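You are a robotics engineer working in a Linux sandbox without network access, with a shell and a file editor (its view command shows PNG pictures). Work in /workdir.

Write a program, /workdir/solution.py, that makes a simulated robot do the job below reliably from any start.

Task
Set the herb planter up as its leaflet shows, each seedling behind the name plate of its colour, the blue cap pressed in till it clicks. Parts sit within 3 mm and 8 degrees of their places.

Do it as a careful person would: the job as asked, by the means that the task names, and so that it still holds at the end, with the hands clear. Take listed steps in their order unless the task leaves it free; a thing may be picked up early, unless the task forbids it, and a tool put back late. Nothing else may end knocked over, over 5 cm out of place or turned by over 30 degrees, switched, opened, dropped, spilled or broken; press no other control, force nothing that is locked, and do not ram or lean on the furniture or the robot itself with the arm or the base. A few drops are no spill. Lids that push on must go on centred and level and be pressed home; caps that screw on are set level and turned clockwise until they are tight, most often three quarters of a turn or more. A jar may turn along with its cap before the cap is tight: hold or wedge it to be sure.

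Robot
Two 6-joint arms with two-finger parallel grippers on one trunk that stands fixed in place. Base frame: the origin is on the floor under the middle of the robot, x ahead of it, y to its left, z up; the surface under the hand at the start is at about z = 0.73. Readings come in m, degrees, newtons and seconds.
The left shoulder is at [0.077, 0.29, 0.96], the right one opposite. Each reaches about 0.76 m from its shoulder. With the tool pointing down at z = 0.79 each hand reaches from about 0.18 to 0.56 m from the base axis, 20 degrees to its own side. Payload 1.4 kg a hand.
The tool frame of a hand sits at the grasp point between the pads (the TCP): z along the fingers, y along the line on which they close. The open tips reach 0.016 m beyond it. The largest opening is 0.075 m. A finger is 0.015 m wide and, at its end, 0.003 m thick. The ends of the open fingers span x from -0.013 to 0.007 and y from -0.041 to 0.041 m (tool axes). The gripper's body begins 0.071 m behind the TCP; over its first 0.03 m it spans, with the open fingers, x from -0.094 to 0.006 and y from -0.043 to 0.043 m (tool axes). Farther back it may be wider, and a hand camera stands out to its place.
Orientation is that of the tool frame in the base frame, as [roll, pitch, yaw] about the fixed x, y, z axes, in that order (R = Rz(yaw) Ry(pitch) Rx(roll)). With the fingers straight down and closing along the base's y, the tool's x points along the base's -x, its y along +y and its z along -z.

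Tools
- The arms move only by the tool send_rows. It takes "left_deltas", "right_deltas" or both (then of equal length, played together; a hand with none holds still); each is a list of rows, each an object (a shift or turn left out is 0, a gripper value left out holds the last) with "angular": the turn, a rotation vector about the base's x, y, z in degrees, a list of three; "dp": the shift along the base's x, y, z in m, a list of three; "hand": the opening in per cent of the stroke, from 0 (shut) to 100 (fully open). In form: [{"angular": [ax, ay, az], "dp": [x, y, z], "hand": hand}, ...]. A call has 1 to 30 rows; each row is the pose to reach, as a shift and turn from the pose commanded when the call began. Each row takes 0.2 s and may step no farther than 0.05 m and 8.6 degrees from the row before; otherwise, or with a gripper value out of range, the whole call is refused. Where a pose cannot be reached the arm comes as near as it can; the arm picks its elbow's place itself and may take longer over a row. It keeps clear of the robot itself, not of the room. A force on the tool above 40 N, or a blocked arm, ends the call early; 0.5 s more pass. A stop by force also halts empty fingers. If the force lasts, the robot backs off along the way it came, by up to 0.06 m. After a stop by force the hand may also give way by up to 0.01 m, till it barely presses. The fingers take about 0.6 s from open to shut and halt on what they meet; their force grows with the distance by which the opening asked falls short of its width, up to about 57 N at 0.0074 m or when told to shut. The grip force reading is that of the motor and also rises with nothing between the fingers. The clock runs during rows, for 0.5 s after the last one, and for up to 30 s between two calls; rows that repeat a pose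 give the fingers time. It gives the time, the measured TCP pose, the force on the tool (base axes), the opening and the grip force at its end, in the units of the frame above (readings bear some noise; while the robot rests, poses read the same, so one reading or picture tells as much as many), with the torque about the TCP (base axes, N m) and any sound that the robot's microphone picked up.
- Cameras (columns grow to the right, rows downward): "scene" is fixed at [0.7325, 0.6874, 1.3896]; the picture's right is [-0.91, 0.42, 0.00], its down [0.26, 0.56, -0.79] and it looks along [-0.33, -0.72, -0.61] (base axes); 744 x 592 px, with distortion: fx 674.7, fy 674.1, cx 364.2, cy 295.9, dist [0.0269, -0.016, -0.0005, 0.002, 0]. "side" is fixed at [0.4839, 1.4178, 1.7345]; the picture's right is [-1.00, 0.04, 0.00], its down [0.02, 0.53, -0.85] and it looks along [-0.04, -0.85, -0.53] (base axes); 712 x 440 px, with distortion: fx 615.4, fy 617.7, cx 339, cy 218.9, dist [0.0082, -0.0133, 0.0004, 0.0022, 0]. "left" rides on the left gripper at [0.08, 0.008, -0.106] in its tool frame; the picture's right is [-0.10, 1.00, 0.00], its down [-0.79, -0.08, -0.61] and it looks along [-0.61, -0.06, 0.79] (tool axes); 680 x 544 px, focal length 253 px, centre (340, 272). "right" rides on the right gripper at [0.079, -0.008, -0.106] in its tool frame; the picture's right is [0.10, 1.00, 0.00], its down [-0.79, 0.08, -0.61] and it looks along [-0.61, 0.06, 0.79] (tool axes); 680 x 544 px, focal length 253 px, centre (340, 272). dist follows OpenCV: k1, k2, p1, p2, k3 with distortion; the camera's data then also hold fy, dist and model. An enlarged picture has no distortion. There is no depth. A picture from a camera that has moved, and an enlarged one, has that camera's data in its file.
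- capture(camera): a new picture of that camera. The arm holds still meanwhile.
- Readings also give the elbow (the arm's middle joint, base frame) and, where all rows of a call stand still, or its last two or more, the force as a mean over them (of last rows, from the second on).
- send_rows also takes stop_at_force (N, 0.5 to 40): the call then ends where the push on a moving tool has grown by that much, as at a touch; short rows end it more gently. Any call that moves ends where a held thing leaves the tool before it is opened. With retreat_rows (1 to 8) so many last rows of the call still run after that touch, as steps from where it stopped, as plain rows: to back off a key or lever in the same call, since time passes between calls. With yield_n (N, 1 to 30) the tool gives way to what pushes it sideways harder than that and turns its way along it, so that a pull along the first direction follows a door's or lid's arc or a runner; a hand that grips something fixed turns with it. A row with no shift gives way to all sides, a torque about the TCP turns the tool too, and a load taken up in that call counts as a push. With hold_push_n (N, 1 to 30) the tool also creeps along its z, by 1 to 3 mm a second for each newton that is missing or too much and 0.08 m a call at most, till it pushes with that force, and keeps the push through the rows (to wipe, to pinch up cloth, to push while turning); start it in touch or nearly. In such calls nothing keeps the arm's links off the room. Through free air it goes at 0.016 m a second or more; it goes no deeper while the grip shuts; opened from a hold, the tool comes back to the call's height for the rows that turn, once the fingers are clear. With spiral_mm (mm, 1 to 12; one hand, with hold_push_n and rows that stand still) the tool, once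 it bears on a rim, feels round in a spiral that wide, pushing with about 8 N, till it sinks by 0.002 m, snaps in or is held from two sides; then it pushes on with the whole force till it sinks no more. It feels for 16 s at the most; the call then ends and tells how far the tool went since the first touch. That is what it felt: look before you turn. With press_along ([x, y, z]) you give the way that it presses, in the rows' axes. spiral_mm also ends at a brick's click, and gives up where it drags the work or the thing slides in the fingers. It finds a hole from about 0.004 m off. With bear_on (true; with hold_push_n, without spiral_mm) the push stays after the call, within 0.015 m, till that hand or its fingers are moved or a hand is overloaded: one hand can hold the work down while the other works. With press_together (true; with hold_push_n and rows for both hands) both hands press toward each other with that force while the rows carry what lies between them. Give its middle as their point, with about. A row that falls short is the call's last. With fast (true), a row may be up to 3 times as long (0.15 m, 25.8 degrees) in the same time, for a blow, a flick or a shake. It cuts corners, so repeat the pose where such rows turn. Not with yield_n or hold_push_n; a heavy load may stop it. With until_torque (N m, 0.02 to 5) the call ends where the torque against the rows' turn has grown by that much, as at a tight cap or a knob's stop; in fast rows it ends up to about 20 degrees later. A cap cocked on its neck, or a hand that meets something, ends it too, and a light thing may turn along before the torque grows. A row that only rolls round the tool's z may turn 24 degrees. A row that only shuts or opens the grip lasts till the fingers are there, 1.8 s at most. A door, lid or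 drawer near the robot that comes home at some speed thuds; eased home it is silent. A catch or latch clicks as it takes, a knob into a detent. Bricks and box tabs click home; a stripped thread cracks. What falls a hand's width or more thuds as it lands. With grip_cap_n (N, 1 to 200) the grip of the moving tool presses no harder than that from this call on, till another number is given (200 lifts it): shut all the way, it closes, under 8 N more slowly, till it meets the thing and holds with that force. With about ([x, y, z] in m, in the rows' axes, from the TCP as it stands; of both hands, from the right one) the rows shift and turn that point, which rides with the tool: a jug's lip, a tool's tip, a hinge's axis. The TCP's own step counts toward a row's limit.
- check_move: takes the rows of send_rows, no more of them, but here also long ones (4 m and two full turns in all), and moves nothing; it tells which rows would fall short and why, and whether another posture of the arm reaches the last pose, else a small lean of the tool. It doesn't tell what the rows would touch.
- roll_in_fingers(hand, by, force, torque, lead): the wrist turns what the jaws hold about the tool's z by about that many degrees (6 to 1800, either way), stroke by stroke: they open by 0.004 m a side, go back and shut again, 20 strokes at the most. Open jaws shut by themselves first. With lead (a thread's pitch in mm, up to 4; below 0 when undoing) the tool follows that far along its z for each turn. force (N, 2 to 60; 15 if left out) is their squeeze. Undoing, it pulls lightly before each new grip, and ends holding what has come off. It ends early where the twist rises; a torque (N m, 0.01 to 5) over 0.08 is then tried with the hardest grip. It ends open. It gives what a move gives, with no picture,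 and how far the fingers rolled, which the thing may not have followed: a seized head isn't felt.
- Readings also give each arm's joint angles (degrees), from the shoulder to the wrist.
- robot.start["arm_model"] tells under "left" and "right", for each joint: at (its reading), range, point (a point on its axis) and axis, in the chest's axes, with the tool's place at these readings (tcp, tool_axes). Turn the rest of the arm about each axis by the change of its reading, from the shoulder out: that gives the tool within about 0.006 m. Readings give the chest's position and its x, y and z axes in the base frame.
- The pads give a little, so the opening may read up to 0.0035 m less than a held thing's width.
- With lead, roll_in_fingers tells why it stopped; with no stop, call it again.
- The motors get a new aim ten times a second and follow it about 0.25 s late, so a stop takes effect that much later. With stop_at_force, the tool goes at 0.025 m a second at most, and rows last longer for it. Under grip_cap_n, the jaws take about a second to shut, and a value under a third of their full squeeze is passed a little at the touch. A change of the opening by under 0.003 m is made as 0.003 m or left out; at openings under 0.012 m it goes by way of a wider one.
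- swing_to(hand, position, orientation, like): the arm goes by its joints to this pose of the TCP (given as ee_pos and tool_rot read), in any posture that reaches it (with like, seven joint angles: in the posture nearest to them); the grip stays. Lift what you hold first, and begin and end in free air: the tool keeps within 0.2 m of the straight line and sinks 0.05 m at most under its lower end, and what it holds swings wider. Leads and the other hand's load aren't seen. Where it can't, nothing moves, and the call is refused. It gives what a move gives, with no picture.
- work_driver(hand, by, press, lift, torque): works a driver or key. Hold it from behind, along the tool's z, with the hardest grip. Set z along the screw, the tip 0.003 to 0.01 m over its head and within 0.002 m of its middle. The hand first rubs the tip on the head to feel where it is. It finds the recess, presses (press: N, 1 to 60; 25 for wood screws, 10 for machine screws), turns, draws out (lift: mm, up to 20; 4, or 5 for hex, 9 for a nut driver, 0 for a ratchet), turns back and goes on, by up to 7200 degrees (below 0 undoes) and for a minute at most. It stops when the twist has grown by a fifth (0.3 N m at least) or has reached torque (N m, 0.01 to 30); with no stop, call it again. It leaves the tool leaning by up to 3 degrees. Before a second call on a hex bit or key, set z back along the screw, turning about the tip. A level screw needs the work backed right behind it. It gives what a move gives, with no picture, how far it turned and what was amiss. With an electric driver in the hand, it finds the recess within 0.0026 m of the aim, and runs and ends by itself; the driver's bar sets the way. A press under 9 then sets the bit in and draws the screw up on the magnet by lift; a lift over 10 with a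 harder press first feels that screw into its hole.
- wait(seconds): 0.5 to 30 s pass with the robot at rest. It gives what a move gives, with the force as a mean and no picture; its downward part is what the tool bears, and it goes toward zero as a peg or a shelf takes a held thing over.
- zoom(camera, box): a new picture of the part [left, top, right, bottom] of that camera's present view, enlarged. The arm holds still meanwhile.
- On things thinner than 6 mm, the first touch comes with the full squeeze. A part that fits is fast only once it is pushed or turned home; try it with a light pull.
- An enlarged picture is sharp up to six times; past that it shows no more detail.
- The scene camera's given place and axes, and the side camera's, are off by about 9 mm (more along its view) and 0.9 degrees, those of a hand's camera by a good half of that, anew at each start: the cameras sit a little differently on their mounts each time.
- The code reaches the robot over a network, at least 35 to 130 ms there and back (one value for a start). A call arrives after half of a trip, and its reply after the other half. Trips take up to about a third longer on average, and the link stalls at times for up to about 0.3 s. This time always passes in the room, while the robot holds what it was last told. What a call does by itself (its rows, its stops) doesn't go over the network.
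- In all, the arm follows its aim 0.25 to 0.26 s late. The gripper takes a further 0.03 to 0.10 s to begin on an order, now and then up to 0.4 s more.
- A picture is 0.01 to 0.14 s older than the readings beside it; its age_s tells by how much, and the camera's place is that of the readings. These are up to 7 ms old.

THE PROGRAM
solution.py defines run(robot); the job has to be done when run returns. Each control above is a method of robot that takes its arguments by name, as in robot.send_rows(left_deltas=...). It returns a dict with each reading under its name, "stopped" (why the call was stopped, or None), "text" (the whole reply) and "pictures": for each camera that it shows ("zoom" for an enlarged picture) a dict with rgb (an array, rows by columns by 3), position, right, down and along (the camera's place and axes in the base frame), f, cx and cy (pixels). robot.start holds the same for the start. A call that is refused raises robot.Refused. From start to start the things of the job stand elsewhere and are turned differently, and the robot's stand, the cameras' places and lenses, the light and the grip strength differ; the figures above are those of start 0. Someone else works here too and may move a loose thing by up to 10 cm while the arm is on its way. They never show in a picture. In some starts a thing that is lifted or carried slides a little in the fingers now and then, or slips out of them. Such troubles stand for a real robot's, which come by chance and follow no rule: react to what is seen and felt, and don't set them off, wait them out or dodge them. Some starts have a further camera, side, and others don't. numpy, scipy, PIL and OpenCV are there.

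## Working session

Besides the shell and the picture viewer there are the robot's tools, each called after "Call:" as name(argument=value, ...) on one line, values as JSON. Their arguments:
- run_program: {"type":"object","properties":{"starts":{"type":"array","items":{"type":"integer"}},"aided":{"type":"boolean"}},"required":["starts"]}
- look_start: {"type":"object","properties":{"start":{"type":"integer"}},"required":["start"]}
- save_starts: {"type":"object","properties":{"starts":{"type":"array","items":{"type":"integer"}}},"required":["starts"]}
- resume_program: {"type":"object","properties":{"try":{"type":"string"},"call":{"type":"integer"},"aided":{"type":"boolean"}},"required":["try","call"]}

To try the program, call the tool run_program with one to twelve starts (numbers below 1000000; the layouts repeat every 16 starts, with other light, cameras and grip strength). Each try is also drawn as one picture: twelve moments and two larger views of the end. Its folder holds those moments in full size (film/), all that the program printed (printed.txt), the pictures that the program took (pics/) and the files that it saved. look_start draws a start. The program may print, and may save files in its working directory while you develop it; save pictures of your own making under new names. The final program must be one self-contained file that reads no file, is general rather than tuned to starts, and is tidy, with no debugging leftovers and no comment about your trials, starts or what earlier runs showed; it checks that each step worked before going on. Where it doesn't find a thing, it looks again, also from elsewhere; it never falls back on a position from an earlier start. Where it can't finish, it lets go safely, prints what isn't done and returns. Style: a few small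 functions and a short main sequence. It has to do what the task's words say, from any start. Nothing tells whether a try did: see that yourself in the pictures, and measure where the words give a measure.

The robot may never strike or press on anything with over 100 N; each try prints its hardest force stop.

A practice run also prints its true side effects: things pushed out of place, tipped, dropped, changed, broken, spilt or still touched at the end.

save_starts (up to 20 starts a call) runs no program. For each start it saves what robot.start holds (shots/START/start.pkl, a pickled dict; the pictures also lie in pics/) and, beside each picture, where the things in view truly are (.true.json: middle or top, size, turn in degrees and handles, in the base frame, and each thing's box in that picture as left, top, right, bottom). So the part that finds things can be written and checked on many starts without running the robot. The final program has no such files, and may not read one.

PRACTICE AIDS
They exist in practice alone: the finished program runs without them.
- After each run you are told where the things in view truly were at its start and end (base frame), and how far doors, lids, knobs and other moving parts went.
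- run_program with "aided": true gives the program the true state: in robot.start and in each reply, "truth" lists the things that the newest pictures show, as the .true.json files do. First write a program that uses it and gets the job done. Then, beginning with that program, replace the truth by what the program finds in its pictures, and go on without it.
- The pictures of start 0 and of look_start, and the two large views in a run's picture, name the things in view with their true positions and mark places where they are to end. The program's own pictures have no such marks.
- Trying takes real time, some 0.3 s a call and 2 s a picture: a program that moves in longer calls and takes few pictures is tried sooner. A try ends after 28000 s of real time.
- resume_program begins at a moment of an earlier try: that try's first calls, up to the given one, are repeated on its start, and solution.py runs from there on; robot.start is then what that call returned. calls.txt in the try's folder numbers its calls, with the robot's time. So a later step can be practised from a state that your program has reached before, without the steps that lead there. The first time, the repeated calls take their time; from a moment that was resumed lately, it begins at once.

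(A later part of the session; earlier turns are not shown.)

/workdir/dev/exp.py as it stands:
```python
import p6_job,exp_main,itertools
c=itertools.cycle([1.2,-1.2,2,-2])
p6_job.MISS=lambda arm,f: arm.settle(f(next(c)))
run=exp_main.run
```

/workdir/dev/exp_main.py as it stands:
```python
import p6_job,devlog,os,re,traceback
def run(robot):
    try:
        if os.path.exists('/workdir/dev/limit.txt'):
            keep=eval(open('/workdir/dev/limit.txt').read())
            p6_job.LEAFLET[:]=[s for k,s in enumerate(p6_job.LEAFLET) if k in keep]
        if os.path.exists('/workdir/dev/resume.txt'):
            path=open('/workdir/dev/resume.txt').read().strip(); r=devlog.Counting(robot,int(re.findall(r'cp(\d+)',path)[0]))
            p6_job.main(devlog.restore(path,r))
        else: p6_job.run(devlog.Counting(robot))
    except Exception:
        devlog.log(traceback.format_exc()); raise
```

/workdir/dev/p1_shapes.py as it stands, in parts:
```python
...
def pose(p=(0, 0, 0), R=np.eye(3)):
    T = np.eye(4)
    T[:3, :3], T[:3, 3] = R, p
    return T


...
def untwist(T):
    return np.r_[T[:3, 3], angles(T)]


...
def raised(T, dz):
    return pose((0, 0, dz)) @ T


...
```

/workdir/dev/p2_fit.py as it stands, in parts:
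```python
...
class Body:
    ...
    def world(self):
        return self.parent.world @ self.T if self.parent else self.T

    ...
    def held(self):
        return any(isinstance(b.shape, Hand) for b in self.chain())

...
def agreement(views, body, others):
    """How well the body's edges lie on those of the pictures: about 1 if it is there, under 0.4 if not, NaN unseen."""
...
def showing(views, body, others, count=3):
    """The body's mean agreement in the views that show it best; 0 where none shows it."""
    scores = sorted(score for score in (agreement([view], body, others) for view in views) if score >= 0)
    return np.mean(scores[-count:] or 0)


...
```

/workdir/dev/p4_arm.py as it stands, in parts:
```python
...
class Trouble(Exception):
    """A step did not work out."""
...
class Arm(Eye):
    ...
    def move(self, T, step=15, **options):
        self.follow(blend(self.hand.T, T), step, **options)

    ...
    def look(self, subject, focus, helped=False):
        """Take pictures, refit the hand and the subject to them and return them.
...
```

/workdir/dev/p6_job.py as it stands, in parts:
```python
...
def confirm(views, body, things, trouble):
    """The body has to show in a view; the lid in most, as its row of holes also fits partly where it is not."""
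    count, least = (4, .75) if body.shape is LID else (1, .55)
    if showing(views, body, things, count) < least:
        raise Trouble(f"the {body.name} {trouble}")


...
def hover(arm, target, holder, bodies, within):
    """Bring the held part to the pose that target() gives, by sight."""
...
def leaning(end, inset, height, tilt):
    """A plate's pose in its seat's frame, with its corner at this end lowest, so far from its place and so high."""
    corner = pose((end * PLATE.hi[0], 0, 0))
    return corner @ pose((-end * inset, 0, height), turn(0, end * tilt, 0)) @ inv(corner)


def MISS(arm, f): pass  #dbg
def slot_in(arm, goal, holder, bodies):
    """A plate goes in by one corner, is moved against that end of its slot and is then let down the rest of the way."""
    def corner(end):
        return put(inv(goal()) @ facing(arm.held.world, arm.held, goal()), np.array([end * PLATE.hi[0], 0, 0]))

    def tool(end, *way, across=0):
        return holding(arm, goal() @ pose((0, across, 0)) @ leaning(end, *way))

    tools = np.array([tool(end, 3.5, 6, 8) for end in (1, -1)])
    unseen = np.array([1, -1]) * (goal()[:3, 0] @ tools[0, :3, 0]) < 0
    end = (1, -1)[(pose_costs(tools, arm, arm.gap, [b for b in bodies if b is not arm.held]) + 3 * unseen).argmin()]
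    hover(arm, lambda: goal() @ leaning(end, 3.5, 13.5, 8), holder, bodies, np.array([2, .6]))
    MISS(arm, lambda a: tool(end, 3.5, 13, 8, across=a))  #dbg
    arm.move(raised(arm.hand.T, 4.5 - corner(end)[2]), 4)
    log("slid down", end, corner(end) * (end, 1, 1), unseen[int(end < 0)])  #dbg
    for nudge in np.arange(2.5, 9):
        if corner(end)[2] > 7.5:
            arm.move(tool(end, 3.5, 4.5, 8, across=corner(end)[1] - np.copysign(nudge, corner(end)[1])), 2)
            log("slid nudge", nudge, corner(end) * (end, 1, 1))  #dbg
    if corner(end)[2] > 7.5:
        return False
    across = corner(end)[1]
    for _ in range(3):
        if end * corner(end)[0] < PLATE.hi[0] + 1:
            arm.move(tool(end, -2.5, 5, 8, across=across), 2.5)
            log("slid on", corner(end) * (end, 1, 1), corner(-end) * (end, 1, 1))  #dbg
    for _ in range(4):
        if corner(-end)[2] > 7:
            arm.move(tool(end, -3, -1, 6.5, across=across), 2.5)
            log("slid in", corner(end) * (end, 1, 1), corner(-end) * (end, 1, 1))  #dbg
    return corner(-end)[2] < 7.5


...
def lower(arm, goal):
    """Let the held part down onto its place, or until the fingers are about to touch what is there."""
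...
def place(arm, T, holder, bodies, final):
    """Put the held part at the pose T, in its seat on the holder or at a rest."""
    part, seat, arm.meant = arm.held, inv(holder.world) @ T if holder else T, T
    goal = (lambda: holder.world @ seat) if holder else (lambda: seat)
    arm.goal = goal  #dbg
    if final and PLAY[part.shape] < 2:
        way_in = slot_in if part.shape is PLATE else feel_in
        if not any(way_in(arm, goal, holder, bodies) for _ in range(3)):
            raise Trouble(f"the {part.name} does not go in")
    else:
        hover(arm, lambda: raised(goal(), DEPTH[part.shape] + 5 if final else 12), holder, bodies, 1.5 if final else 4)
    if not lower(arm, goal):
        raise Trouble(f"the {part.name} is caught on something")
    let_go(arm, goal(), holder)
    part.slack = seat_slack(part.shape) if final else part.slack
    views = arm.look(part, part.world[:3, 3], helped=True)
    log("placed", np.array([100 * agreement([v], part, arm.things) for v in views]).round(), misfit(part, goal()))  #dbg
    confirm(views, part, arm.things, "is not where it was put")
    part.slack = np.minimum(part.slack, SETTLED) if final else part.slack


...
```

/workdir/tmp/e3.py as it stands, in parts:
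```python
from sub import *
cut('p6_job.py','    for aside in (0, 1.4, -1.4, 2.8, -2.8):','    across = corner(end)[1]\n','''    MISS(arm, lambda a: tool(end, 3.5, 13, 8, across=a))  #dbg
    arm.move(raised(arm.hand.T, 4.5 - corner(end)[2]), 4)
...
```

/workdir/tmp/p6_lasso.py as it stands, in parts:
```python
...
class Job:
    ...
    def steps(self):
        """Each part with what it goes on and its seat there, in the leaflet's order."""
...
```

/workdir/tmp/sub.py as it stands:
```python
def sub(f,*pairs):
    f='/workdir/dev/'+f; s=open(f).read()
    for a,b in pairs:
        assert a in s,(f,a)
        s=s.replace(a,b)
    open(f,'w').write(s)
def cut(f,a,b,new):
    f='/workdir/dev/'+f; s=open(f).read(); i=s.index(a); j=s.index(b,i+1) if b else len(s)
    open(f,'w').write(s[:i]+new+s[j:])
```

Call:
run_program(starts=[143,165,141,129])

```text
start 143: the program ran to its end; ended at 202 s after 186 calls; force stops 0; side effects: none; picture: runs/040_start143/film.png
truly, at the start (base frame, m): planter lid middle [0.593, -0.086, 0.738], turned -144.0 degrees; growing cup middle [0.541, 0.181, 0.752], turned 42.0 degrees; basil seedling middle [0.32, -0.205, 0.772], turned -107.0 degrees; basil name plate middle [0.355, 0.014, 0.754], turned -126.0 degrees; growing cup middle [0.773, 0.079, 0.752], turned -21.0 degrees; chives seedling middle [0.388, -0.218, 0.772], turned 148.0 degrees; chives name plate middle [0.442, 0.136, 0.754], turned -126.0 degrees; growing cup middle [0.606, 0.213, 0.752], turned 44.0 degrees; thyme seedling middle [0.301, -0.119, 0.772], turned -156.0 degrees; thyme name plate middle [0.398, 0.075, 0.754], turned -126.0 degrees; dipstick middle [0.288, -0.032, 0.77], turned -137.0 degrees; filler cap middle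 [0.225, -0.115, 0.74], turned -26.0 degrees; dipstick block middle [0.288, -0.032, 0.744], turned -137.0 degrees; planter trough middle [0.464, -0.026, 0.761], turned -135.0 degrees; label rack middle [0.398, 0.075, 0.738], turned -126.0 degrees; wooden tray middle [0.17, -0.339, 0.747], turned -135.0 degrees
truly, at the end (base frame, m): planter lid middle [0.593, -0.086, 0.738], turned -144.0 degrees; growing cup middle [0.541, 0.181, 0.752], turned 42.0 degrees; basil seedling middle [0.32, -0.205, 0.772], turned -107.0 degrees; basil name plate middle [0.496, 0.072, 0.764], turned -133.0 degrees; growing cup middle [0.773, 0.079, 0.752], turned -21.0 degrees; chives seedling middle [0.388, -0.218, 0.772], turned 148.0 degrees; chives name plate middle [0.456, 0.022, 0.756], turned -135.0 degrees; growing cup middle [0.606, 0.213, 0.752], turned 44.0 degrees; thyme seedling middle [0.301, -0.119, 0.772], turned -156.0 degrees; thyme name plate middle [0.411, -0.023, 0.756], turned -135.0 degrees; dipstick middle [0.288, -0.032, 0.77], turned -137.0 degrees; filler cap middle [0.225, -0.115, 0.74], turned -26.0 degrees; wooden tray middle [0.17, -0.339, 0.747], turned -135.0 degrees; label rack middle [0.399, 0.075, 0.738], turned -126.0 degrees; dipstick block middle [0.288, -0.032, 0.744], turned -137.0 degrees; planter trough middle [0.464, -0.026, 0.761], turned -135.0 degrees
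Not seen in place: basil plate.

start 165: the program ran to its end; ended at 353 s after 336 calls; force stops 0; side effects: none; picture: runs/040_start165/film.png
truly, at the start (base frame, m): planter lid middle [0.488, 0.14, 0.738], turned -136.0 degrees; growing cup middle [0.32, -0.002, 0.752], turned -160.0 degrees; basil seedling middle [0.702, -0.198, 0.772], turned -37.0 degrees; basil name plate middle [0.509, -0.192, 0.754], turned -41.0 degrees; growing cup middle [0.48, 0.243, 0.752], turned -37.0 degrees; chives seedling middle [0.786, -0.102, 0.772], turned -20.0 degrees; chives name plate middle [0.396, -0.093, 0.754], turned -41.0 degrees; growing cup middle [0.359, 0.132, 0.752], turned 147.0 degrees; thyme seedling middle [0.656, -0.238, 0.772], turned -130.0 degrees; thyme name plate middle [0.453, -0.143, 0.754], turned -41.0 degrees; dipstick middle [0.546, -0.275, 0.77], turned -62.0 degrees; filler cap middle [0.622, -0.324, 0.74], turned -32.0 degrees; plum jar middle [0.223, 0.159, 0.753], turned -63.0 degrees; label rack middle [0.453, -0.143, 0.738], turned -41.0 degrees; lemon jar middle [0.283, 0.219, 0.753], turned -45.0 degrees; dipstick block middle [0.546, -0.275, 0.744], turned -62.0 degrees
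truly, at the end (base frame, m): planter lid middle [0.488, 0.14, 0.738], turned -136.0 degrees; growing cup middle [0.32, -0.002, 0.752], turned -160.0 degrees; basil seedling middle [0.702, -0.198, 0.772], turned -37.0 degrees; basil name plate middle [0.462, -0.03, 0.756], turned -46.0 degrees; growing cup middle [0.48, 0.243, 0.752], turned -37.0 degrees; chives seedling middle [0.786, -0.102, 0.772], turned -20.0 degrees; chives name plate middle [0.507, -0.075, 0.756], turned -46.0 degrees; growing cup middle [0.359, 0.132, 0.752], turned 147.0 degrees; thyme seedling middle [0.656, -0.238, 0.772], turned -130.0 degrees; thyme name plate middle [0.534, -0.135, 0.741], turned -45.0 degrees; dipstick middle [0.546, -0.275, 0.77], turned -62.0 degrees; filler cap middle [0.622, -0.324, 0.74], turned -32.0 degrees; address label middle [0.403, 0.389, 0.805], turned -45.0 degrees; fig jar middle [0.343, 0.279, 0.753], turned -27.0 degrees; lime jar middle [0.283, 0.339, 0.753], turned -36.0 degrees; label feeder middle [0.421, 0.407, 0.767], turned -45.0 degrees
Looking again, as the fingers missed the thyme plate.
Looking again, as the thyme plate is out of reach.
Looking again, as the thyme plate is out of reach.
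Looking again, as the thyme plate is out of reach.
Looking again, as the thyme plate is out of reach.
Looking again, as the thyme plate is out of reach.
Looking again, as the thyme plate is out of reach.
Looking again, as the thyme plate is out of reach.
Looking again, as the thyme plate is out of reach.
Looking again, as the thyme plate is out of reach.
Looking again, as the thyme plate is out of reach.
Looking again, as the thyme plate is out of reach.
Looking again, as the thyme plate is out of reach.
Not seen in place: thyme plate.

start 141: the program ran to its end; ended at 767 s after 619 calls; force stops 0; side effects: none; picture: runs/040_start141/film.png
truly, at the start (base frame, m): planter lid middle [0.585, -0.151, 0.738], turned 36.0 degrees; growing cup middle [0.599, 0.225, 0.752], turned -54.0 degrees; basil seedling middle [0.317, -0.216, 0.772], turned -138.0 degrees; basil name plate middle [0.366, 0.035, 0.754], turned -137.0 degrees; growing cup middle [0.695, 0.111, 0.752], turned -116.0 degrees; chives seedling middle [0.368, -0.192, 0.772], turned -148.0 degrees; chives name plate middle [0.475, 0.138, 0.754], turned -137.0 degrees; growing cup middle [0.747, 0.019, 0.752], turned 21.0 degrees; thyme seedling middle [0.319, -0.135, 0.772], turned -150.0 degrees; thyme name plate middle [0.421, 0.087, 0.754], turned -137.0 degrees; dipstick middle [0.272, -0.048, 0.77], turned -130.0 degrees; filler cap middle [0.246, -0.138, 0.74], turned -155.0 degrees; dipstick block middle [0.272, -0.048, 0.744], turned -130.0 degrees; planter trough middle [0.464, -0.026, 0.761], turned -135.0 degrees; label rack middle [0.421, 0.087, 0.738], turned -137.0 degrees; wooden tray middle [0.17, -0.339, 0.747], turned -135.0 degrees
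truly, at the end (base frame, m): planter lid middle [0.585, -0.151, 0.738], turned 36.0 degrees; growing cup middle [0.599, 0.225, 0.752], turned -54.0 degrees; basil seedling middle [0.317, -0.216, 0.772], turned -138.0 degrees; basil name plate middle [0.5, 0.067, 0.756], turned -136.0 degrees; growing cup middle [0.695, 0.111, 0.752], turned -116.0 degrees; chives seedling middle [0.368, -0.192, 0.772], turned -148.0 degrees; chives name plate middle [0.455, 0.022, 0.756], turned -135.0 degrees; growing cup middle [0.747, 0.019, 0.752], turned 21.0 degrees; thyme seedling middle [0.319, -0.135, 0.772], turned -150.0 degrees; thyme name plate middle [0.388, -0.006, 0.736], turned -135.0 degrees; dipstick middle [0.272, -0.048, 0.77], turned -130.0 degrees; filler cap middle [0.246, -0.138, 0.74], turned -155.0 degrees; dipstick block middle [0.272, -0.048, 0.744], turned -130.0 degrees; label rack middle [0.421, 0.087, 0.738], turned -136.0 degrees; wooden tray middle [0.17, -0.339, 0.747], turned -135.0 degrees; planter trough middle [0.464, -0.026, 0.761], turned -135.0 degrees
Looking again, as the fingers missed the thyme plate.
Looking again, as the thyme plate is not to be seen.
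Looking again, as the thyme plate is not to be seen.
Looking again, as the thyme plate is not to be seen.
Looking again, as the thyme plate is not to be seen.
Looking again, as the thyme plate is not to be seen.
Looking again, as the thyme plate is not to be seen.
Looking again, as the thyme plate is not to be seen.
Looking again, as the thyme plate is not to be seen.
Looking again, as the thyme plate is not to be seen.
Looking again, as the thyme plate is not to be seen.
Looking again, as the thyme plate is not to be seen.
Looking again, as the thyme plate is not to be seen.
Not seen in place: thyme plate.

start 129: the program ran to its end; ended at 213 s after 183 calls; force stops 0; side effects: none; picture: runs/040_start129/film.png
truly, at the start (base frame, m): planter lid middle [0.686, 0.042, 0.738], turned 134.0 degrees; growing cup middle [0.226, 0.096, 0.752], turned -73.0 degrees; basil seedling middle [0.63, -0.11, 0.772], turned -76.0 degrees; basil name plate middle [0.4, -0.103, 0.754], turned -57.0 degrees; growing cup middle [0.303, 0.157, 0.752], turned -87.0 degrees; chives seedling middle [0.722, -0.089, 0.772], turned -65.0 degrees; chives name plate middle [0.319, 0.024, 0.754], turned -57.0 degrees; growing cup middle [0.461, 0.215, 0.752], turned -85.0 degrees; thyme seedling middle [0.57, -0.162, 0.772], turned -67.0 degrees; thyme name plate middle [0.36, -0.039, 0.754], turned -57.0 degrees; dipstick middle [0.497, -0.14, 0.77], turned -22.0 degrees; filler cap middle [0.512, -0.232, 0.74], turned -10.0 degrees; label rack middle [0.36, -0.039, 0.738], turned -57.0 degrees; dipstick block middle [0.497, -0.14, 0.744], turned -22.0 degrees; lemon jar middle [0.212, 0.29, 0.753], turned -45.0 degrees; fig jar middle [0.272, 0.35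, 0.753], turned -27.0 degrees
truly, at the end (base frame, m): planter lid middle [0.686, 0.042, 0.738], turned 134.0 degrees; growing cup middle [0.226, 0.096, 0.752], turned -73.0 degrees; basil seedling middle [0.63, -0.11, 0.772], turned -76.0 degrees; basil name plate middle [0.373, 0.023, 0.736], turned -45.0 degrees; growing cup middle [0.303, 0.157, 0.752], turned -87.0 degrees; chives seedling middle [0.722, -0.089, 0.772], turned -65.0 degrees; chives name plate middle [0.437, -0.005, 0.756], turned -45.0 degrees; growing cup middle [0.461, 0.215, 0.752], turned -85.0 degrees; thyme seedling middle [0.57, -0.162, 0.772], turned -67.0 degrees; thyme name plate middle [0.483, -0.049, 0.756], turned -45.0 degrees; dipstick middle [0.497, -0.14, 0.77], turned -22.0 degrees; filler cap middle [0.512, -0.232, 0.74], turned -10.0 degrees; lemon jar middle [0.212, 0.29, 0.753], turned -45.0 degrees; plum jar middle [0.152, 0.23, 0.753], turned -63.0 degrees; fig jar middle [0.272, 0.35, 0.753], turned -27.0 degrees; label rack middle [0.362, -0.039, 0.738], turned -58.0 degrees
Not seen in place: basil plate.
```

```bash
cd /workdir; for r in 143 165 141 129; do echo $r; grep "slid\|final\|TROUB\|placed\|lower" runs/040_start$r/log.txt | cut -c1-110 | sed 's/^\[[^]]*\] //; s/final.*//' | head -36 | awk '{printf "%s | ", $0} /placed/{print ""}' | sed 's/slid //g; s/  */ /g'; echo; done
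```

```text
143
thyme plate right | down -1 [19.1 1.3 8.6] False | nudge 2.50 [17.5 -0. 3.2] | on [17.4 -0.7 2.9] [-26. -0.6 10.2] | on [19.8 0.7 3.5] [-23.6 0.9 10.4] | on [22.4 0.5 4.2] [-21.2 0.7 10.7] | in [23. 0.5 3. ] [-20.7 0.7 8.3] | in [22.9 0. 0.4] [-20.8 -0.1 5.7] | lower 0.00 [-1. -0.9 -0.7 0.1 0. 0.1] | placed [103. 104. 83. 101. 100.] [ 0.2 0. -0.4 0.2 -0.1 0.2] | 
basil plate left | down 1 [19.6 -0.6 9.6] False | nudge 2.50 [20.4 -0.2 8.7] | nudge 3.50 [20.8 -0. 7.7] | nudge 4.50 [21.7 0.7 7. ] | on [22.3 0.8 6.3] [-21.2 0.9 12.8] | on [22.7 0.8 6.1] [-20.8 0.8 12.5] | on [23.2 2. 5.1] [-20.3 1.9 11.5] | in [23.8 2.9 2.8] [-19.9 3. 7.8] | in [23.6 4.6 -1.1] [-20.1 4.4 3.8] | lower 0.00 [-1.5 3.5 0.4 -0.1 0.8 -0.3] | placed [32. 52. 46. 26. 61.] [-0.2 -0.3 -0.2 -0.5 0.3 -0.3] | 
chives plate left | down -1 [19.4 1.8 9.4] False | nudge 2.50 [20. 1.8 8.3] | nudge 3.50 [18.9 0.1 2.6] | on [20.4 -0.3 2.4] [-23. -0.4 9.2] | on [21.3 -0.8 2.6] [-22.1 -0.7 9.6] | on [21.7 -0.9 3.1] [-21.8 -0.7 9.9] | in [22.5 -0.4 3.4] [-21.2 -0.1 8.8] | in [24.7 -0.6 -0.6] [-19.1 -0.5 4. ] | lower 0.00 [-1.1 -1.9 -0.6 -0.4 0.1 0.2] | placed [ 81. 102. 87. 94. 100.] [-0. -0.2 -0.1 0. -0.4 0.6] | 

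165
chives plate right | down 1 [18.7 2.6 9.7] False | nudge 2.50 [19.4 1.7 8.5] | nudge 3.50 [17.2 0.4 2.7] | on [20.4 -1. 2.6] [-23.1 -1.1 9.3] | on [21.5 -1.2 2.9] [-22. -1.1 9.7] | on [26.2 -1.6 4.3] [-17.4 -1.2 10.1] | in [25.9 -0.8 0.1] [-17.8 -0.2 4.8] | lower 0.00 [-0.8 2.8 0. 0.3 -0.2 -0.2] | placed [ 95. 100. 100. 100. 95.] [-0.4 -0.1 -0.4 0.3 0. -0.5] | 
thyme plate right | down 1 [18.5 -1.6 7.8] False | nudge 2.50 [17.1 -1.3 7.1] | on [18.4 -2.7 7.3] [-25.1 -2.7 14.1] | on [20.6 -3.4 6.3] [-22.9 -3.2 13.4] | on [20.2 -3.1 6.2] [-23.3 -2.7 13.1] | in [19.8 -2.6 4.7] [-23.7 -2.2 11.1] | in [21.9 -1.5 2.7] [-21.8 -1.5 8.2] | in [19.6 -2.6 -0.8] [-24. -2.5 4.8] | lower 0.00 [ 3.4 -1.9 0.4 -1.4 -1.2 -0.1] | placed [48. 41. 86. 80. 17.] [ 0.6 0.5 1.4 -21.9 0.8 -1.6] | 
basil plate right | down 1 [18.4 1.6 9.3] False | nudge 2.50 [20.2 0.5 4.1] | on [21.4 0.6 3.4] [-22.1 0.2 10.2] | on [23. -0.5 3.5] [-20.6 -0.4 10. ] | on [24.9 -0.1 4.2] [-18.7 -0. 10.2] | in [24.9 0.1 0.1] [-18.8 0.4 5.3] | lower 0.00 [-0.9 0.8 -0.3 0.5 0.3 -0.6] | placed [ 84. 104. 87. 91. 79.] [ 0.4 0.4 -0.4 0.1 -0.4 -0.7] | 
thyme plate right | TROUBLE the fingers missed the thyme plate | TROUBLE the thyme plate is out of reach | TROUBLE the thyme plate is out of reach | TROUBLE the thyme plate is out of reach | TROUBLE the thyme plate is out of reach | 
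141
basil plate left | down -1 [19.9 3.2 9.7] False | nudge 2.50 [19.9 3.1 8.4] | nudge 3.50 [18.7 2.1 7.3] | on [18. 0.3 0.7] [-25.3 0.4 8.4] | on [19. -0.5 2.1] [-24.4 -0.2 9.2] | on [22.1 -1.2 3. ] [-21.4 -1. 9.7] | in [22.4 -0.5 2.9] [-21.3 -0. 8.3] | in [23.8 -0.5 2. ] [-19.9 -0.2 7.2] | in [25. 0.2 -1.5] [-18.8 0.4 3. ] | lower 0.00 [-1.7 -1.3 -1.5 -0.5 0.3 -0.5] | placed [ 88. 105. 95. 91. 77.] [-0.8 -0.1 -0. 0.2 0. -1.2] | 
thyme plate right | down -1 [19.4 -1.6 8.8] False | nudge 2.50 [18. -0.4 7.7] | nudge 3.50 [13.8 1. 6. ] | on [13. -0.2 5.5] [-30.3 -0. 13.4] | on [13. -0.1 5.9] [-30.3 -0. 14. ] | on [15.7 0.2 5.8] [-27.6 0.3 13.3] | in [19.3 1.3 3.3] [-24.4 1.4 9. ] | in [21.3 1.8 1. ] [-22.3 1.9 6.6] | lower 0.00 [-1.6 1.3 -0. 0.4 0.4 -0.1] | placed [ 88. 102. 28. 32. 18.] [-0.5 -0.2 5.8 1. -2.8 -0.2] | 
chives plate left | down -1 [19. 2.6 9. ] False | nudge 2.50 [19.6 2.4 8. ] | nudge 3.50 [20.4 1.8 7.2] | on [21.9 -0. -1.2] [-21.6 -0.3 5.3] | on [22.2 -0.6 0.3] [-21.3 -0.5 7. ] | on [22.5 -0.7 1.4] [-21. -0.3 8. ] | in [22.5 -0.4 0.9] [-21.1 0.2 6.5] | lower 0.00 [ 0. 0.2 0.7 -0.2 0.1 0.2] | placed [104. 105. nan 73. 97.] [ 0.1 -0.4 -0.5 -0.1 -0.5 0.1] | 
thyme plate right | TROUBLE the fingers missed the thyme plate | TROUBLE the thyme plate is not to be seen | 
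129
chives plate left | down 1 [18.7 1.3 9.2] False | nudge 2.50 [19. -0.7 8. ] | nudge 3.50 [17.5 1.6 2.5] | on [17.4 0.4 2.8] [-26. 0.3 9.9] | on [17.6 1.1 3. ] [-25.7 1.1 10.4] | on [23. 0.9 3.3] [-20.5 0.9 9.6] | in [23.6 1.4 0. ] [-20. 1.3 5.4] | lower 0.00 [-1.6 -0.2 -0.1 0.1 0.6 -0.2] | placed [106. 108. 97. 90. 102.] [-0.3 1.3 -0.3 1.6 -0.1 -0.2] | 
basil plate left | down 1 [18.1 -1.4 8.5] False | nudge 2.50 [14.6 -0.3 6.3] | on [12.8 -2.5 6.8] [-30.5 -2.7 14.8] | on [13.2 -1.7 6.8] [-30.1 -1.8 14.6] | on [15.3 -1.1 6.5] [-28. -0.8 14.1] | in [19.6 0.2 2.9] [-24.1 0.4 8.6] | in [21.8 -0.9 -0. ] [-21.8 -0.8 5.5] | lower 0.00 [ 0. -1.4 -0. -0.4 0.3 0. ] | placed [88. 74. 11. 15. 26.] [-0.2 0.2 1. 0.3 3.5 0.7] | 
thyme plate left | down 1 [18. 2.1 9. ] False | nudge 2.50 [16.4 1.9 8. ] | nudge 3.50 [14.9 -1. 7.4] | on [17.8 -1.5 1.8] [-25.6 -1.7 9.1] | on [19.5 -1.9 3. ] [-23.9 -2. 9.9] | on [23.1 -1.2 3.6] [-20.5 -1.3 9.9] | in [23.6 -1.4 2.6] [-20. -1.5 7.9] | in [23.5 -1.7 -0.4] [-20.2 -1.7 4.7] | lower 0.00 [-0.7 0.3 -0.7 -0.3 0.1 -0.3] | placed [101. 106. 103. 88. 102.] [-0.2 0.4 -0.2 1.1 -0.3 -0.3] | 
```

```bash
cd /workdir; cat > tmp/e4.py <<'E'
from sub import *
cut('p6_job.py','    hover(arm, lambda: goal() @ leaning(end, 3.5, 13.5, 8)','    across = corner(end)[1]\n','''    front = -np.sign(goal()[:3, 1] @ holder.world[:3, 1])
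    hover(arm, lambda: goal() @ pose((0, .9 * front, 0)) @ leaning(end, 3.5, 13.5, 8), holder, bodies, np.array([2, .9]))
    arm.move(raised(arm.hand.T, 4.5 - corner(end)[2]), 4)
    log("slid down", end, corner(end) * (end, front, 1), unseen[int(end < 0)])  #dbg
    for nudge in (2.5, 3.5, 4.5):
        if corner(end)[2] > 5.5 and (front * corner(end)[1] > 0 or corner(end)[2] < 7):
            arm.move(tool(end, 3.5, 4, 8, across=corner(end)[1] - front * nudge), 2)
            log("slid nudge", nudge, corner(end) * (end, front, 1))  #dbg
    if corner(end)[2] > 5.5:
        return False
''')
sub('p6_job.py',('def MISS(arm, f): pass  #dbg\n',''),
('''    """A plate goes in by one corner, is moved against that end of its slot and is then let down the rest of the way."""
''','''    """A plate goes in by one corner, is moved against that end of its slot and is then let down the rest of the way.

    The corner comes down a little in front of the slot and is nudged back until it drops in.
    """
'''),
('for _ in range(3)):\n            raise Trouble(f"the {part.name} does not go in")','for _ in range(4)):\n            raise Trouble(f"the {part.name} does not go in")'),
('''    return corner(-end)[2] < 7.5
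''','''    if corner(-end)[2] > 7.5 or not lower(arm, goal):
        return False
    views = arm.look(holder, goal()[:3, 3], helped=True)
    log("slid seen", corner(end) * (end, front, 1), corner(-end) * (end, front, 1), np.array([100 * agreement([v], arm.held, arm.things) for v in views]).round(), untwist(arm.held.parent.T))  #dbg
    return max(corner(end)[2], corner(-end)[2]) < 5
'''),
('''    confirm(views, part, arm.things, "is not where it was put")
''','''    if showing(views, part, arm.things) < .75:
        raise Trouble(f"the {part.name} does not show clearly where it was put")
'''))
E
cd tmp; python3 e4.py; cd ..; cp dev/exp_main.py dev/exp.py; cat > tmp/sl.sh <<'E'
#!/bin/bash
for d in /workdir/runs/$1_*; do echo ${d##*/}; grep "slid\|plate .* final\|TROUB\|placed" $d/log.txt | sed 's/^\[[^]]*\] //; s/final.*//' | grep -v "^slid on\|^slid in" | head -${2:-24} | awk '{printf "%s | ", $0} /placed/{print ""}' | sed 's/slid //g; s/  */ /g; s/False//g; s/ plate//g'; done
E
chmod +x tmp/sl.sh
```

```text
(no output)
```

Call:
run_program(starts=[143,165,141,129,170,152])

```text
start 143: the program ran to its end; ended at 188 s after 188 calls; force stops 0; side effects: none; picture: runs/041_start143/film.png
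truly, at the start (base frame, m): planter lid middle [0.593, -0.086, 0.738], turned -144.0 degrees; growing cup middle [0.541, 0.181, 0.752], turned 42.0 degrees; basil seedling middle [0.32, -0.205, 0.772], turned -107.0 degrees; basil name plate middle [0.355, 0.014, 0.754], turned -126.0 degrees; growing cup middle [0.773, 0.079, 0.752], turned -21.0 degrees; chives seedling middle [0.388, -0.218, 0.772], turned 148.0 degrees; chives name plate middle [0.442, 0.136, 0.754], turned -126.0 degrees; growing cup middle [0.606, 0.213, 0.752], turned 44.0 degrees; thyme seedling middle [0.301, -0.119, 0.772], turned -156.0 degrees; thyme name plate middle [0.398, 0.075, 0.754], turned -126.0 degrees; dipstick middle [0.288, -0.032, 0.77], turned -137.0 degrees; filler cap middle [0.225, -0.115, 0.74], turned -26.0 degrees; dipstick block middle [0.288, -0.032, 0.744], turned -137.0 degrees; planter trough middle [0.464, -0.026, 0.761], turned -135.0 degrees; label rack middle [0.398, 0.075, 0.738], turned -126.0 degrees; wooden tray middle [0.17, -0.339, 0.747], turned -135.0 degrees
truly, at the end (base frame, m): planter lid middle [0.593, -0.086, 0.738], turned -144.0 degrees; growing cup middle [0.541, 0.181, 0.752], turned 42.0 degrees; basil seedling middle [0.32, -0.205, 0.772], turned -107.0 degrees; basil name plate middle [0.501, 0.068, 0.756], turned -136.0 degrees; growing cup middle [0.773, 0.079, 0.752], turned -21.0 degrees; chives seedling middle [0.388, -0.218, 0.772], turned 148.0 degrees; chives name plate middle [0.455, 0.022, 0.756], turned -135.0 degrees; growing cup middle [0.606, 0.213, 0.752], turned 44.0 degrees; thyme seedling middle [0.301, -0.119, 0.772], turned -156.0 degrees; thyme name plate middle [0.41, -0.024, 0.756], turned -135.0 degrees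; dipstick middle [0.288, -0.032, 0.77], turned -137.0 degrees; filler cap middle [0.225, -0.115, 0.74], turned -26.0 degrees; wooden tray middle [0.17, -0.339, 0.747], turned -135.0 degrees; label rack middle [0.399, 0.075, 0.738], turned -126.0 degrees; dipstick block middle [0.288, -0.032, 0.744], turned -137.0 degrees; planter trough middle [0.464, -0.026, 0.761], turned -135.0 degrees
The planter is set up.

start 165: the program ran to its end; ended at 280 s after 275 calls; force stops 0; side effects: none; picture: runs/041_start165/film.png
truly, at the start (base frame, m): planter lid middle [0.488, 0.14, 0.738], turned -136.0 degrees; growing cup middle [0.32, -0.002, 0.752], turned -160.0 degrees; basil seedling middle [0.702, -0.198, 0.772], turned -37.0 degrees; basil name plate middle [0.509, -0.192, 0.754], turned -41.0 degrees; growing cup middle [0.48, 0.243, 0.752], turned -37.0 degrees; chives seedling middle [0.786, -0.102, 0.772], turned -20.0 degrees; chives name plate middle [0.396, -0.093, 0.754], turned -41.0 degrees; growing cup middle [0.359, 0.132, 0.752], turned 147.0 degrees; thyme seedling middle [0.656, -0.238, 0.772], turned -130.0 degrees; thyme name plate middle [0.453, -0.143, 0.754], turned -41.0 degrees; dipstick middle [0.546, -0.275, 0.77], turned -62.0 degrees; filler cap middle [0.622, -0.324, 0.74], turned -32.0 degrees; plum jar middle [0.223, 0.159, 0.753], turned -63.0 degrees; label rack middle [0.453, -0.143, 0.738], turned -41.0 degrees; lemon jar middle [0.283, 0.219, 0.753], turned -45.0 degrees; dipstick block middle [0.546, -0.275, 0.744], turned -62.0 degrees
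truly, at the end (base frame, m): planter lid middle [0.488, 0.14, 0.738], turned -136.0 degrees; growing cup middle [0.32, -0.002, 0.752], turned -160.0 degrees; basil seedling middle [0.702, -0.198, 0.772], turned -37.0 degrees; basil name plate middle [0.462, -0.029, 0.756], turned -45.0 degrees; growing cup middle [0.48, 0.243, 0.752], turned -37.0 degrees; chives seedling middle [0.786, -0.102, 0.772], turned -20.0 degrees; chives name plate middle [0.508, -0.074, 0.756], turned -45.0 degrees; growing cup middle [0.359, 0.132, 0.752], turned 147.0 degrees; thyme seedling middle [0.656, -0.238, 0.772], turned -130.0 degrees; thyme name plate middle [0.553, -0.12, 0.756], turned -44.0 degrees; dipstick middle [0.546, -0.275, 0.77], turned -62.0 degrees; filler cap middle [0.622, -0.324, 0.74], turned -32.0 degrees; address label middle [0.403, 0.389, 0.805], turned -45.0 degrees; fig jar middle [0.343, 0.279, 0.753], turned -27.0 degrees; lime jar middle [0.283, 0.339, 0.753], turned -36.0 degrees; label feeder middle [0.421, 0.407, 0.767], turned -45.0 degrees
The planter is set up.

start 141: the program ran to its end; ended at 210 s after 193 calls; force stops 0; side effects: none; picture: runs/041_start141/film.png
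truly, at the start (base frame, m): planter lid middle [0.585, -0.151, 0.738], turned 36.0 degrees; growing cup middle [0.599, 0.225, 0.752], turned -54.0 degrees; basil seedling middle [0.317, -0.216, 0.772], turned -138.0 degrees; basil name plate middle [0.366, 0.035, 0.754], turned -137.0 degrees; growing cup middle [0.695, 0.111, 0.752], turned -116.0 degrees; chives seedling middle [0.368, -0.192, 0.772], turned -148.0 degrees; chives name plate middle [0.475, 0.138, 0.754], turned -137.0 degrees; growing cup middle [0.747, 0.019, 0.752], turned 21.0 degrees; thyme seedling middle [0.319, -0.135, 0.772], turned -150.0 degrees; thyme name plate middle [0.421, 0.087, 0.754], turned -137.0 degrees; dipstick middle [0.272, -0.048, 0.77], turned -130.0 degrees; filler cap middle [0.246, -0.138, 0.74], turned -155.0 degrees; dipstick block middle [0.272, -0.048, 0.744], turned -130.0 degrees; planter trough middle [0.464, -0.026, 0.761], turned -135.0 degrees; label rack middle [0.421, 0.087, 0.738], turned -137.0 degrees; wooden tray middle [0.17, -0.339, 0.747], turned -135.0 degrees
truly, at the end (base frame, m): planter lid middle [0.585, -0.151, 0.738], turned 36.0 degrees; growing cup middle [0.599, 0.225, 0.752], turned -54.0 degrees; basil seedling middle [0.317, -0.216, 0.772], turned -138.0 degrees; basil name plate middle [0.5, 0.067, 0.756], turned -134.0 degrees; growing cup middle [0.695, 0.111, 0.752], turned -116.0 degrees; chives seedling middle [0.368, -0.192, 0.772], turned -148.0 degrees; chives name plate middle [0.455, 0.022, 0.756], turned -135.0 degrees; growing cup middle [0.747, 0.019, 0.752], turned 21.0 degrees; thyme seedling middle [0.319, -0.135, 0.772], turned -150.0 degrees; thyme name plate middle [0.411, -0.023, 0.756], turned -135.0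 degrees; dipstick middle [0.272, -0.048, 0.77], turned -130.0 degrees; filler cap middle [0.246, -0.138, 0.74], turned -155.0 degrees; wooden tray middle [0.17, -0.339, 0.747], turned -135.0 degrees; label rack middle [0.423, 0.085, 0.738], turned -137.0 degrees; dipstick block middle [0.272, -0.048, 0.744], turned -130.0 degrees; planter trough middle [0.464, -0.026, 0.761], turned -135.0 degrees
The planter is set up.

start 129: the program ran to its end; ended at 234 s after 243 calls; force stops 0; side effects: none; picture: runs/041_start129/film.png
truly, at the start (base frame, m): planter lid middle [0.686, 0.042, 0.738], turned 134.0 degrees; growing cup middle [0.226, 0.096, 0.752], turned -73.0 degrees; basil seedling middle [0.63, -0.11, 0.772], turned -76.0 degrees; basil name plate middle [0.4, -0.103, 0.754], turned -57.0 degrees; growing cup middle [0.303, 0.157, 0.752], turned -87.0 degrees; chives seedling middle [0.722, -0.089, 0.772], turned -65.0 degrees; chives name plate middle [0.319, 0.024, 0.754], turned -57.0 degrees; growing cup middle [0.461, 0.215, 0.752], turned -85.0 degrees; thyme seedling middle [0.57, -0.162, 0.772], turned -67.0 degrees; thyme name plate middle [0.36, -0.039, 0.754], turned -57.0 degrees; dipstick middle [0.497, -0.14, 0.77], turned -22.0 degrees; filler cap middle [0.512, -0.232, 0.74], turned -10.0 degrees; label rack middle [0.36, -0.039, 0.738], turned -57.0 degrees; dipstick block middle [0.497, -0.14, 0.744], turned -22.0 degrees; lemon jar middle [0.212, 0.29, 0.753], turned -45.0 degrees; fig jar middle [0.272, 0.35, 0.753], turned -27.0 degrees
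truly, at the end (base frame, m): planter lid middle [0.686, 0.042, 0.738], turned 134.0 degrees; growing cup middle [0.226, 0.096, 0.752], turned -73.0 degrees; basil seedling middle [0.63, -0.11, 0.772], turned -76.0 degrees; basil name plate middle [0.392, 0.041, 0.756], turned -45.0 degrees; growing cup middle [0.303, 0.157, 0.752], turned -87.0 degrees; chives seedling middle [0.722, -0.089, 0.772], turned -65.0 degrees; chives name plate middle [0.437, -0.004, 0.756], turned -45.0 degrees; growing cup middle [0.461, 0.215, 0.752], turned -85.0 degrees; thyme seedling middle [0.57, -0.162, 0.772], turned -67.0 degrees; thyme name plate middle [0.482, -0.049, 0.756], turned -45.0 degrees; dipstick middle [0.497, -0.14, 0.77], turned -22.0 degrees; filler cap middle [0.512, -0.232, 0.74], turned -10.0 degrees; address label middle [0.332, 0.46, 0.805], turned -45.0 degrees; fig jar middle [0.272, 0.35, 0.753], turned -27.0 degrees; lemon jar middle [0.212, 0.29, 0.753], turned -45.0 degrees; label feeder middle [0.351, 0.478, 0.767], turned -45.0 degrees
The planter is set up.

start 170: the program ran to its end; ended at 251 s after 254 calls; force stops 0; side effects: none; picture: runs/041_start170/film.png
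truly, at the start (base frame, m): planter lid middle [0.672, 0.112, 0.738], turned 135.0 degrees; growing cup middle [0.265, 0.153, 0.752], turned -84.0 degrees; basil seedling middle [0.702, -0.122, 0.772], turned 90.0 degrees; basil name plate middle [0.441, -0.088, 0.754], turned -62.0 degrees; growing cup middle [0.376, 0.159, 0.752], turned -45.0 degrees; chives seedling middle [0.718, -0.027, 0.772], turned -141.0 degrees; chives name plate middle [0.371, 0.044, 0.754], turned -62.0 degrees; growing cup middle [0.396, 0.291, 0.752], turned 10.0 degrees; thyme seedling middle [0.624, -0.107, 0.772], turned 152.0 degrees; thyme name plate middle [0.406, -0.022, 0.754], turned -62.0 degrees; dipstick middle [0.538, -0.114, 0.77], turned -75.0 degrees; filler cap middle [0.593, -0.222, 0.74], turned -19.0 degrees; plum jar middle [0.187, 0.265, 0.753], turned -63.0 degrees; lemon jar middle [0.247, 0.325, 0.753], turned -45.0 degrees; label rack middle [0.406, -0.022, 0.738], turned -62.0 degrees; planter trough middle [0.52, 0.04, 0.761], turned -45.0 degrees
truly, at the end (base frame, m): planter lid middle [0.672, 0.112, 0.738], turned 135.0 degrees; growing cup middle [0.265, 0.153, 0.752], turned -84.0 degrees; basil seedling middle [0.702, -0.122, 0.772], turned 90.0 degrees; basil name plate middle [0.427, 0.077, 0.756], turned -45.0 degrees; growing cup middle [0.376, 0.159, 0.752], turned -45.0 degrees; chives seedling middle [0.718, -0.027, 0.772], turned -141.0 degrees; chives name plate middle [0.472, 0.031, 0.756], turned -46.0 degrees; growing cup middle [0.396, 0.291, 0.752], turned 10.0 degrees; thyme seedling middle [0.624, -0.107, 0.772], turned 152.0 degrees; thyme name plate middle [0.517, -0.014, 0.756], turned -45.0 degrees; dipstick middle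 [0.538, -0.114, 0.77], turned -75.0 degrees; filler cap middle [0.593, -0.222, 0.74], turned -19.0 degrees; address label middle [0.368, 0.495, 0.805], turned -45.0 degrees; fig jar middle [0.308, 0.385, 0.753], turned -27.0 degrees; lemon jar middle [0.247, 0.325, 0.753], turned -45.0 degrees; lime jar middle [0.247, 0.445, 0.753], turned -36.0 degrees
The planter is set up.

start 152: the program ran to its end; ended at 195 s after 211 calls; force stops 0; side effects: none; picture: runs/041_start152/film.png
truly, at the start (base frame, m): planter lid middle [0.622, 0.107, 0.738], turned -82.0 degrees; growing cup middle [0.515, 0.141, 0.752], turned 13.0 degrees; basil seedling middle [0.449, -0.3, 0.772], turned -111.0 degrees; basil name plate middle [0.334, -0.078, 0.754], turned -79.0 degrees; growing cup middle [0.42, 0.126, 0.752], turned 52.0 degrees; chives seedling middle [0.572, -0.258, 0.772], turned 139.0 degrees; chives name plate middle [0.305, 0.069, 0.754], turned -79.0 degrees; growing cup middle [0.621, -0.174, 0.752], turned -74.0 degrees; thyme seedling middle [0.395, -0.29, 0.772], turned -90.0 degrees; thyme name plate middle [0.32, -0.004, 0.754], turned -79.0 degrees; dipstick middle [0.294, -0.194, 0.77], turned -87.0 degrees; filler cap middle [0.304, -0.29, 0.74], turned -75.0 degrees; dipstick block middle [0.294, -0.194, 0.744], turned -87.0 degrees; plum jar middle [0.37, 0.305, 0.753], turned -108.0 degrees; planter trough middle [0.446, -0.09, 0.761], turned -90.0 degrees; lemon jar middle [0.455, 0.305, 0.753], turned -90.0 degrees
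truly, at the end (base frame, m): planter lid middle [0.622, 0.107, 0.738], turned -82.0 degrees; growing cup middle [0.515, 0.141, 0.752], turned 13.0 degrees; basil seedling middle [0.449, -0.3, 0.772], turned -111.0 degrees; basil name plate middle [0.406, 0.001, 0.756], turned -90.0 degrees; growing cup middle [0.42, 0.126, 0.752], turned 52.0 degrees; chives seedling middle [0.572, -0.258, 0.772], turned 139.0 degrees; chives name plate middle [0.407, -0.063, 0.756], turned -90.0 degrees; growing cup middle [0.621, -0.174, 0.752], turned -74.0 degrees; thyme seedling middle [0.395, -0.29, 0.772], turned -90.0 degrees; thyme name plate middle [0.407, -0.127, 0.756], turned -90.0 degrees; dipstick middle [0.294, -0.194, 0.77], turned -87.0 degrees; filler cap middle [0.304, -0.29, 0.74], turned -75.0 degrees; plum jar middle [0.37, 0.305, 0.753], turned -108.0 degrees; cherry jar middle [0.37, 0.39, 0.753], turned -117.0 degrees; lemon jar middle [0.455, 0.305, 0.753], turned -90.0 degrees; apricot jar middle [0.455, 0.39, 0.753], turned -99.0 degrees
The planter is set up.
```

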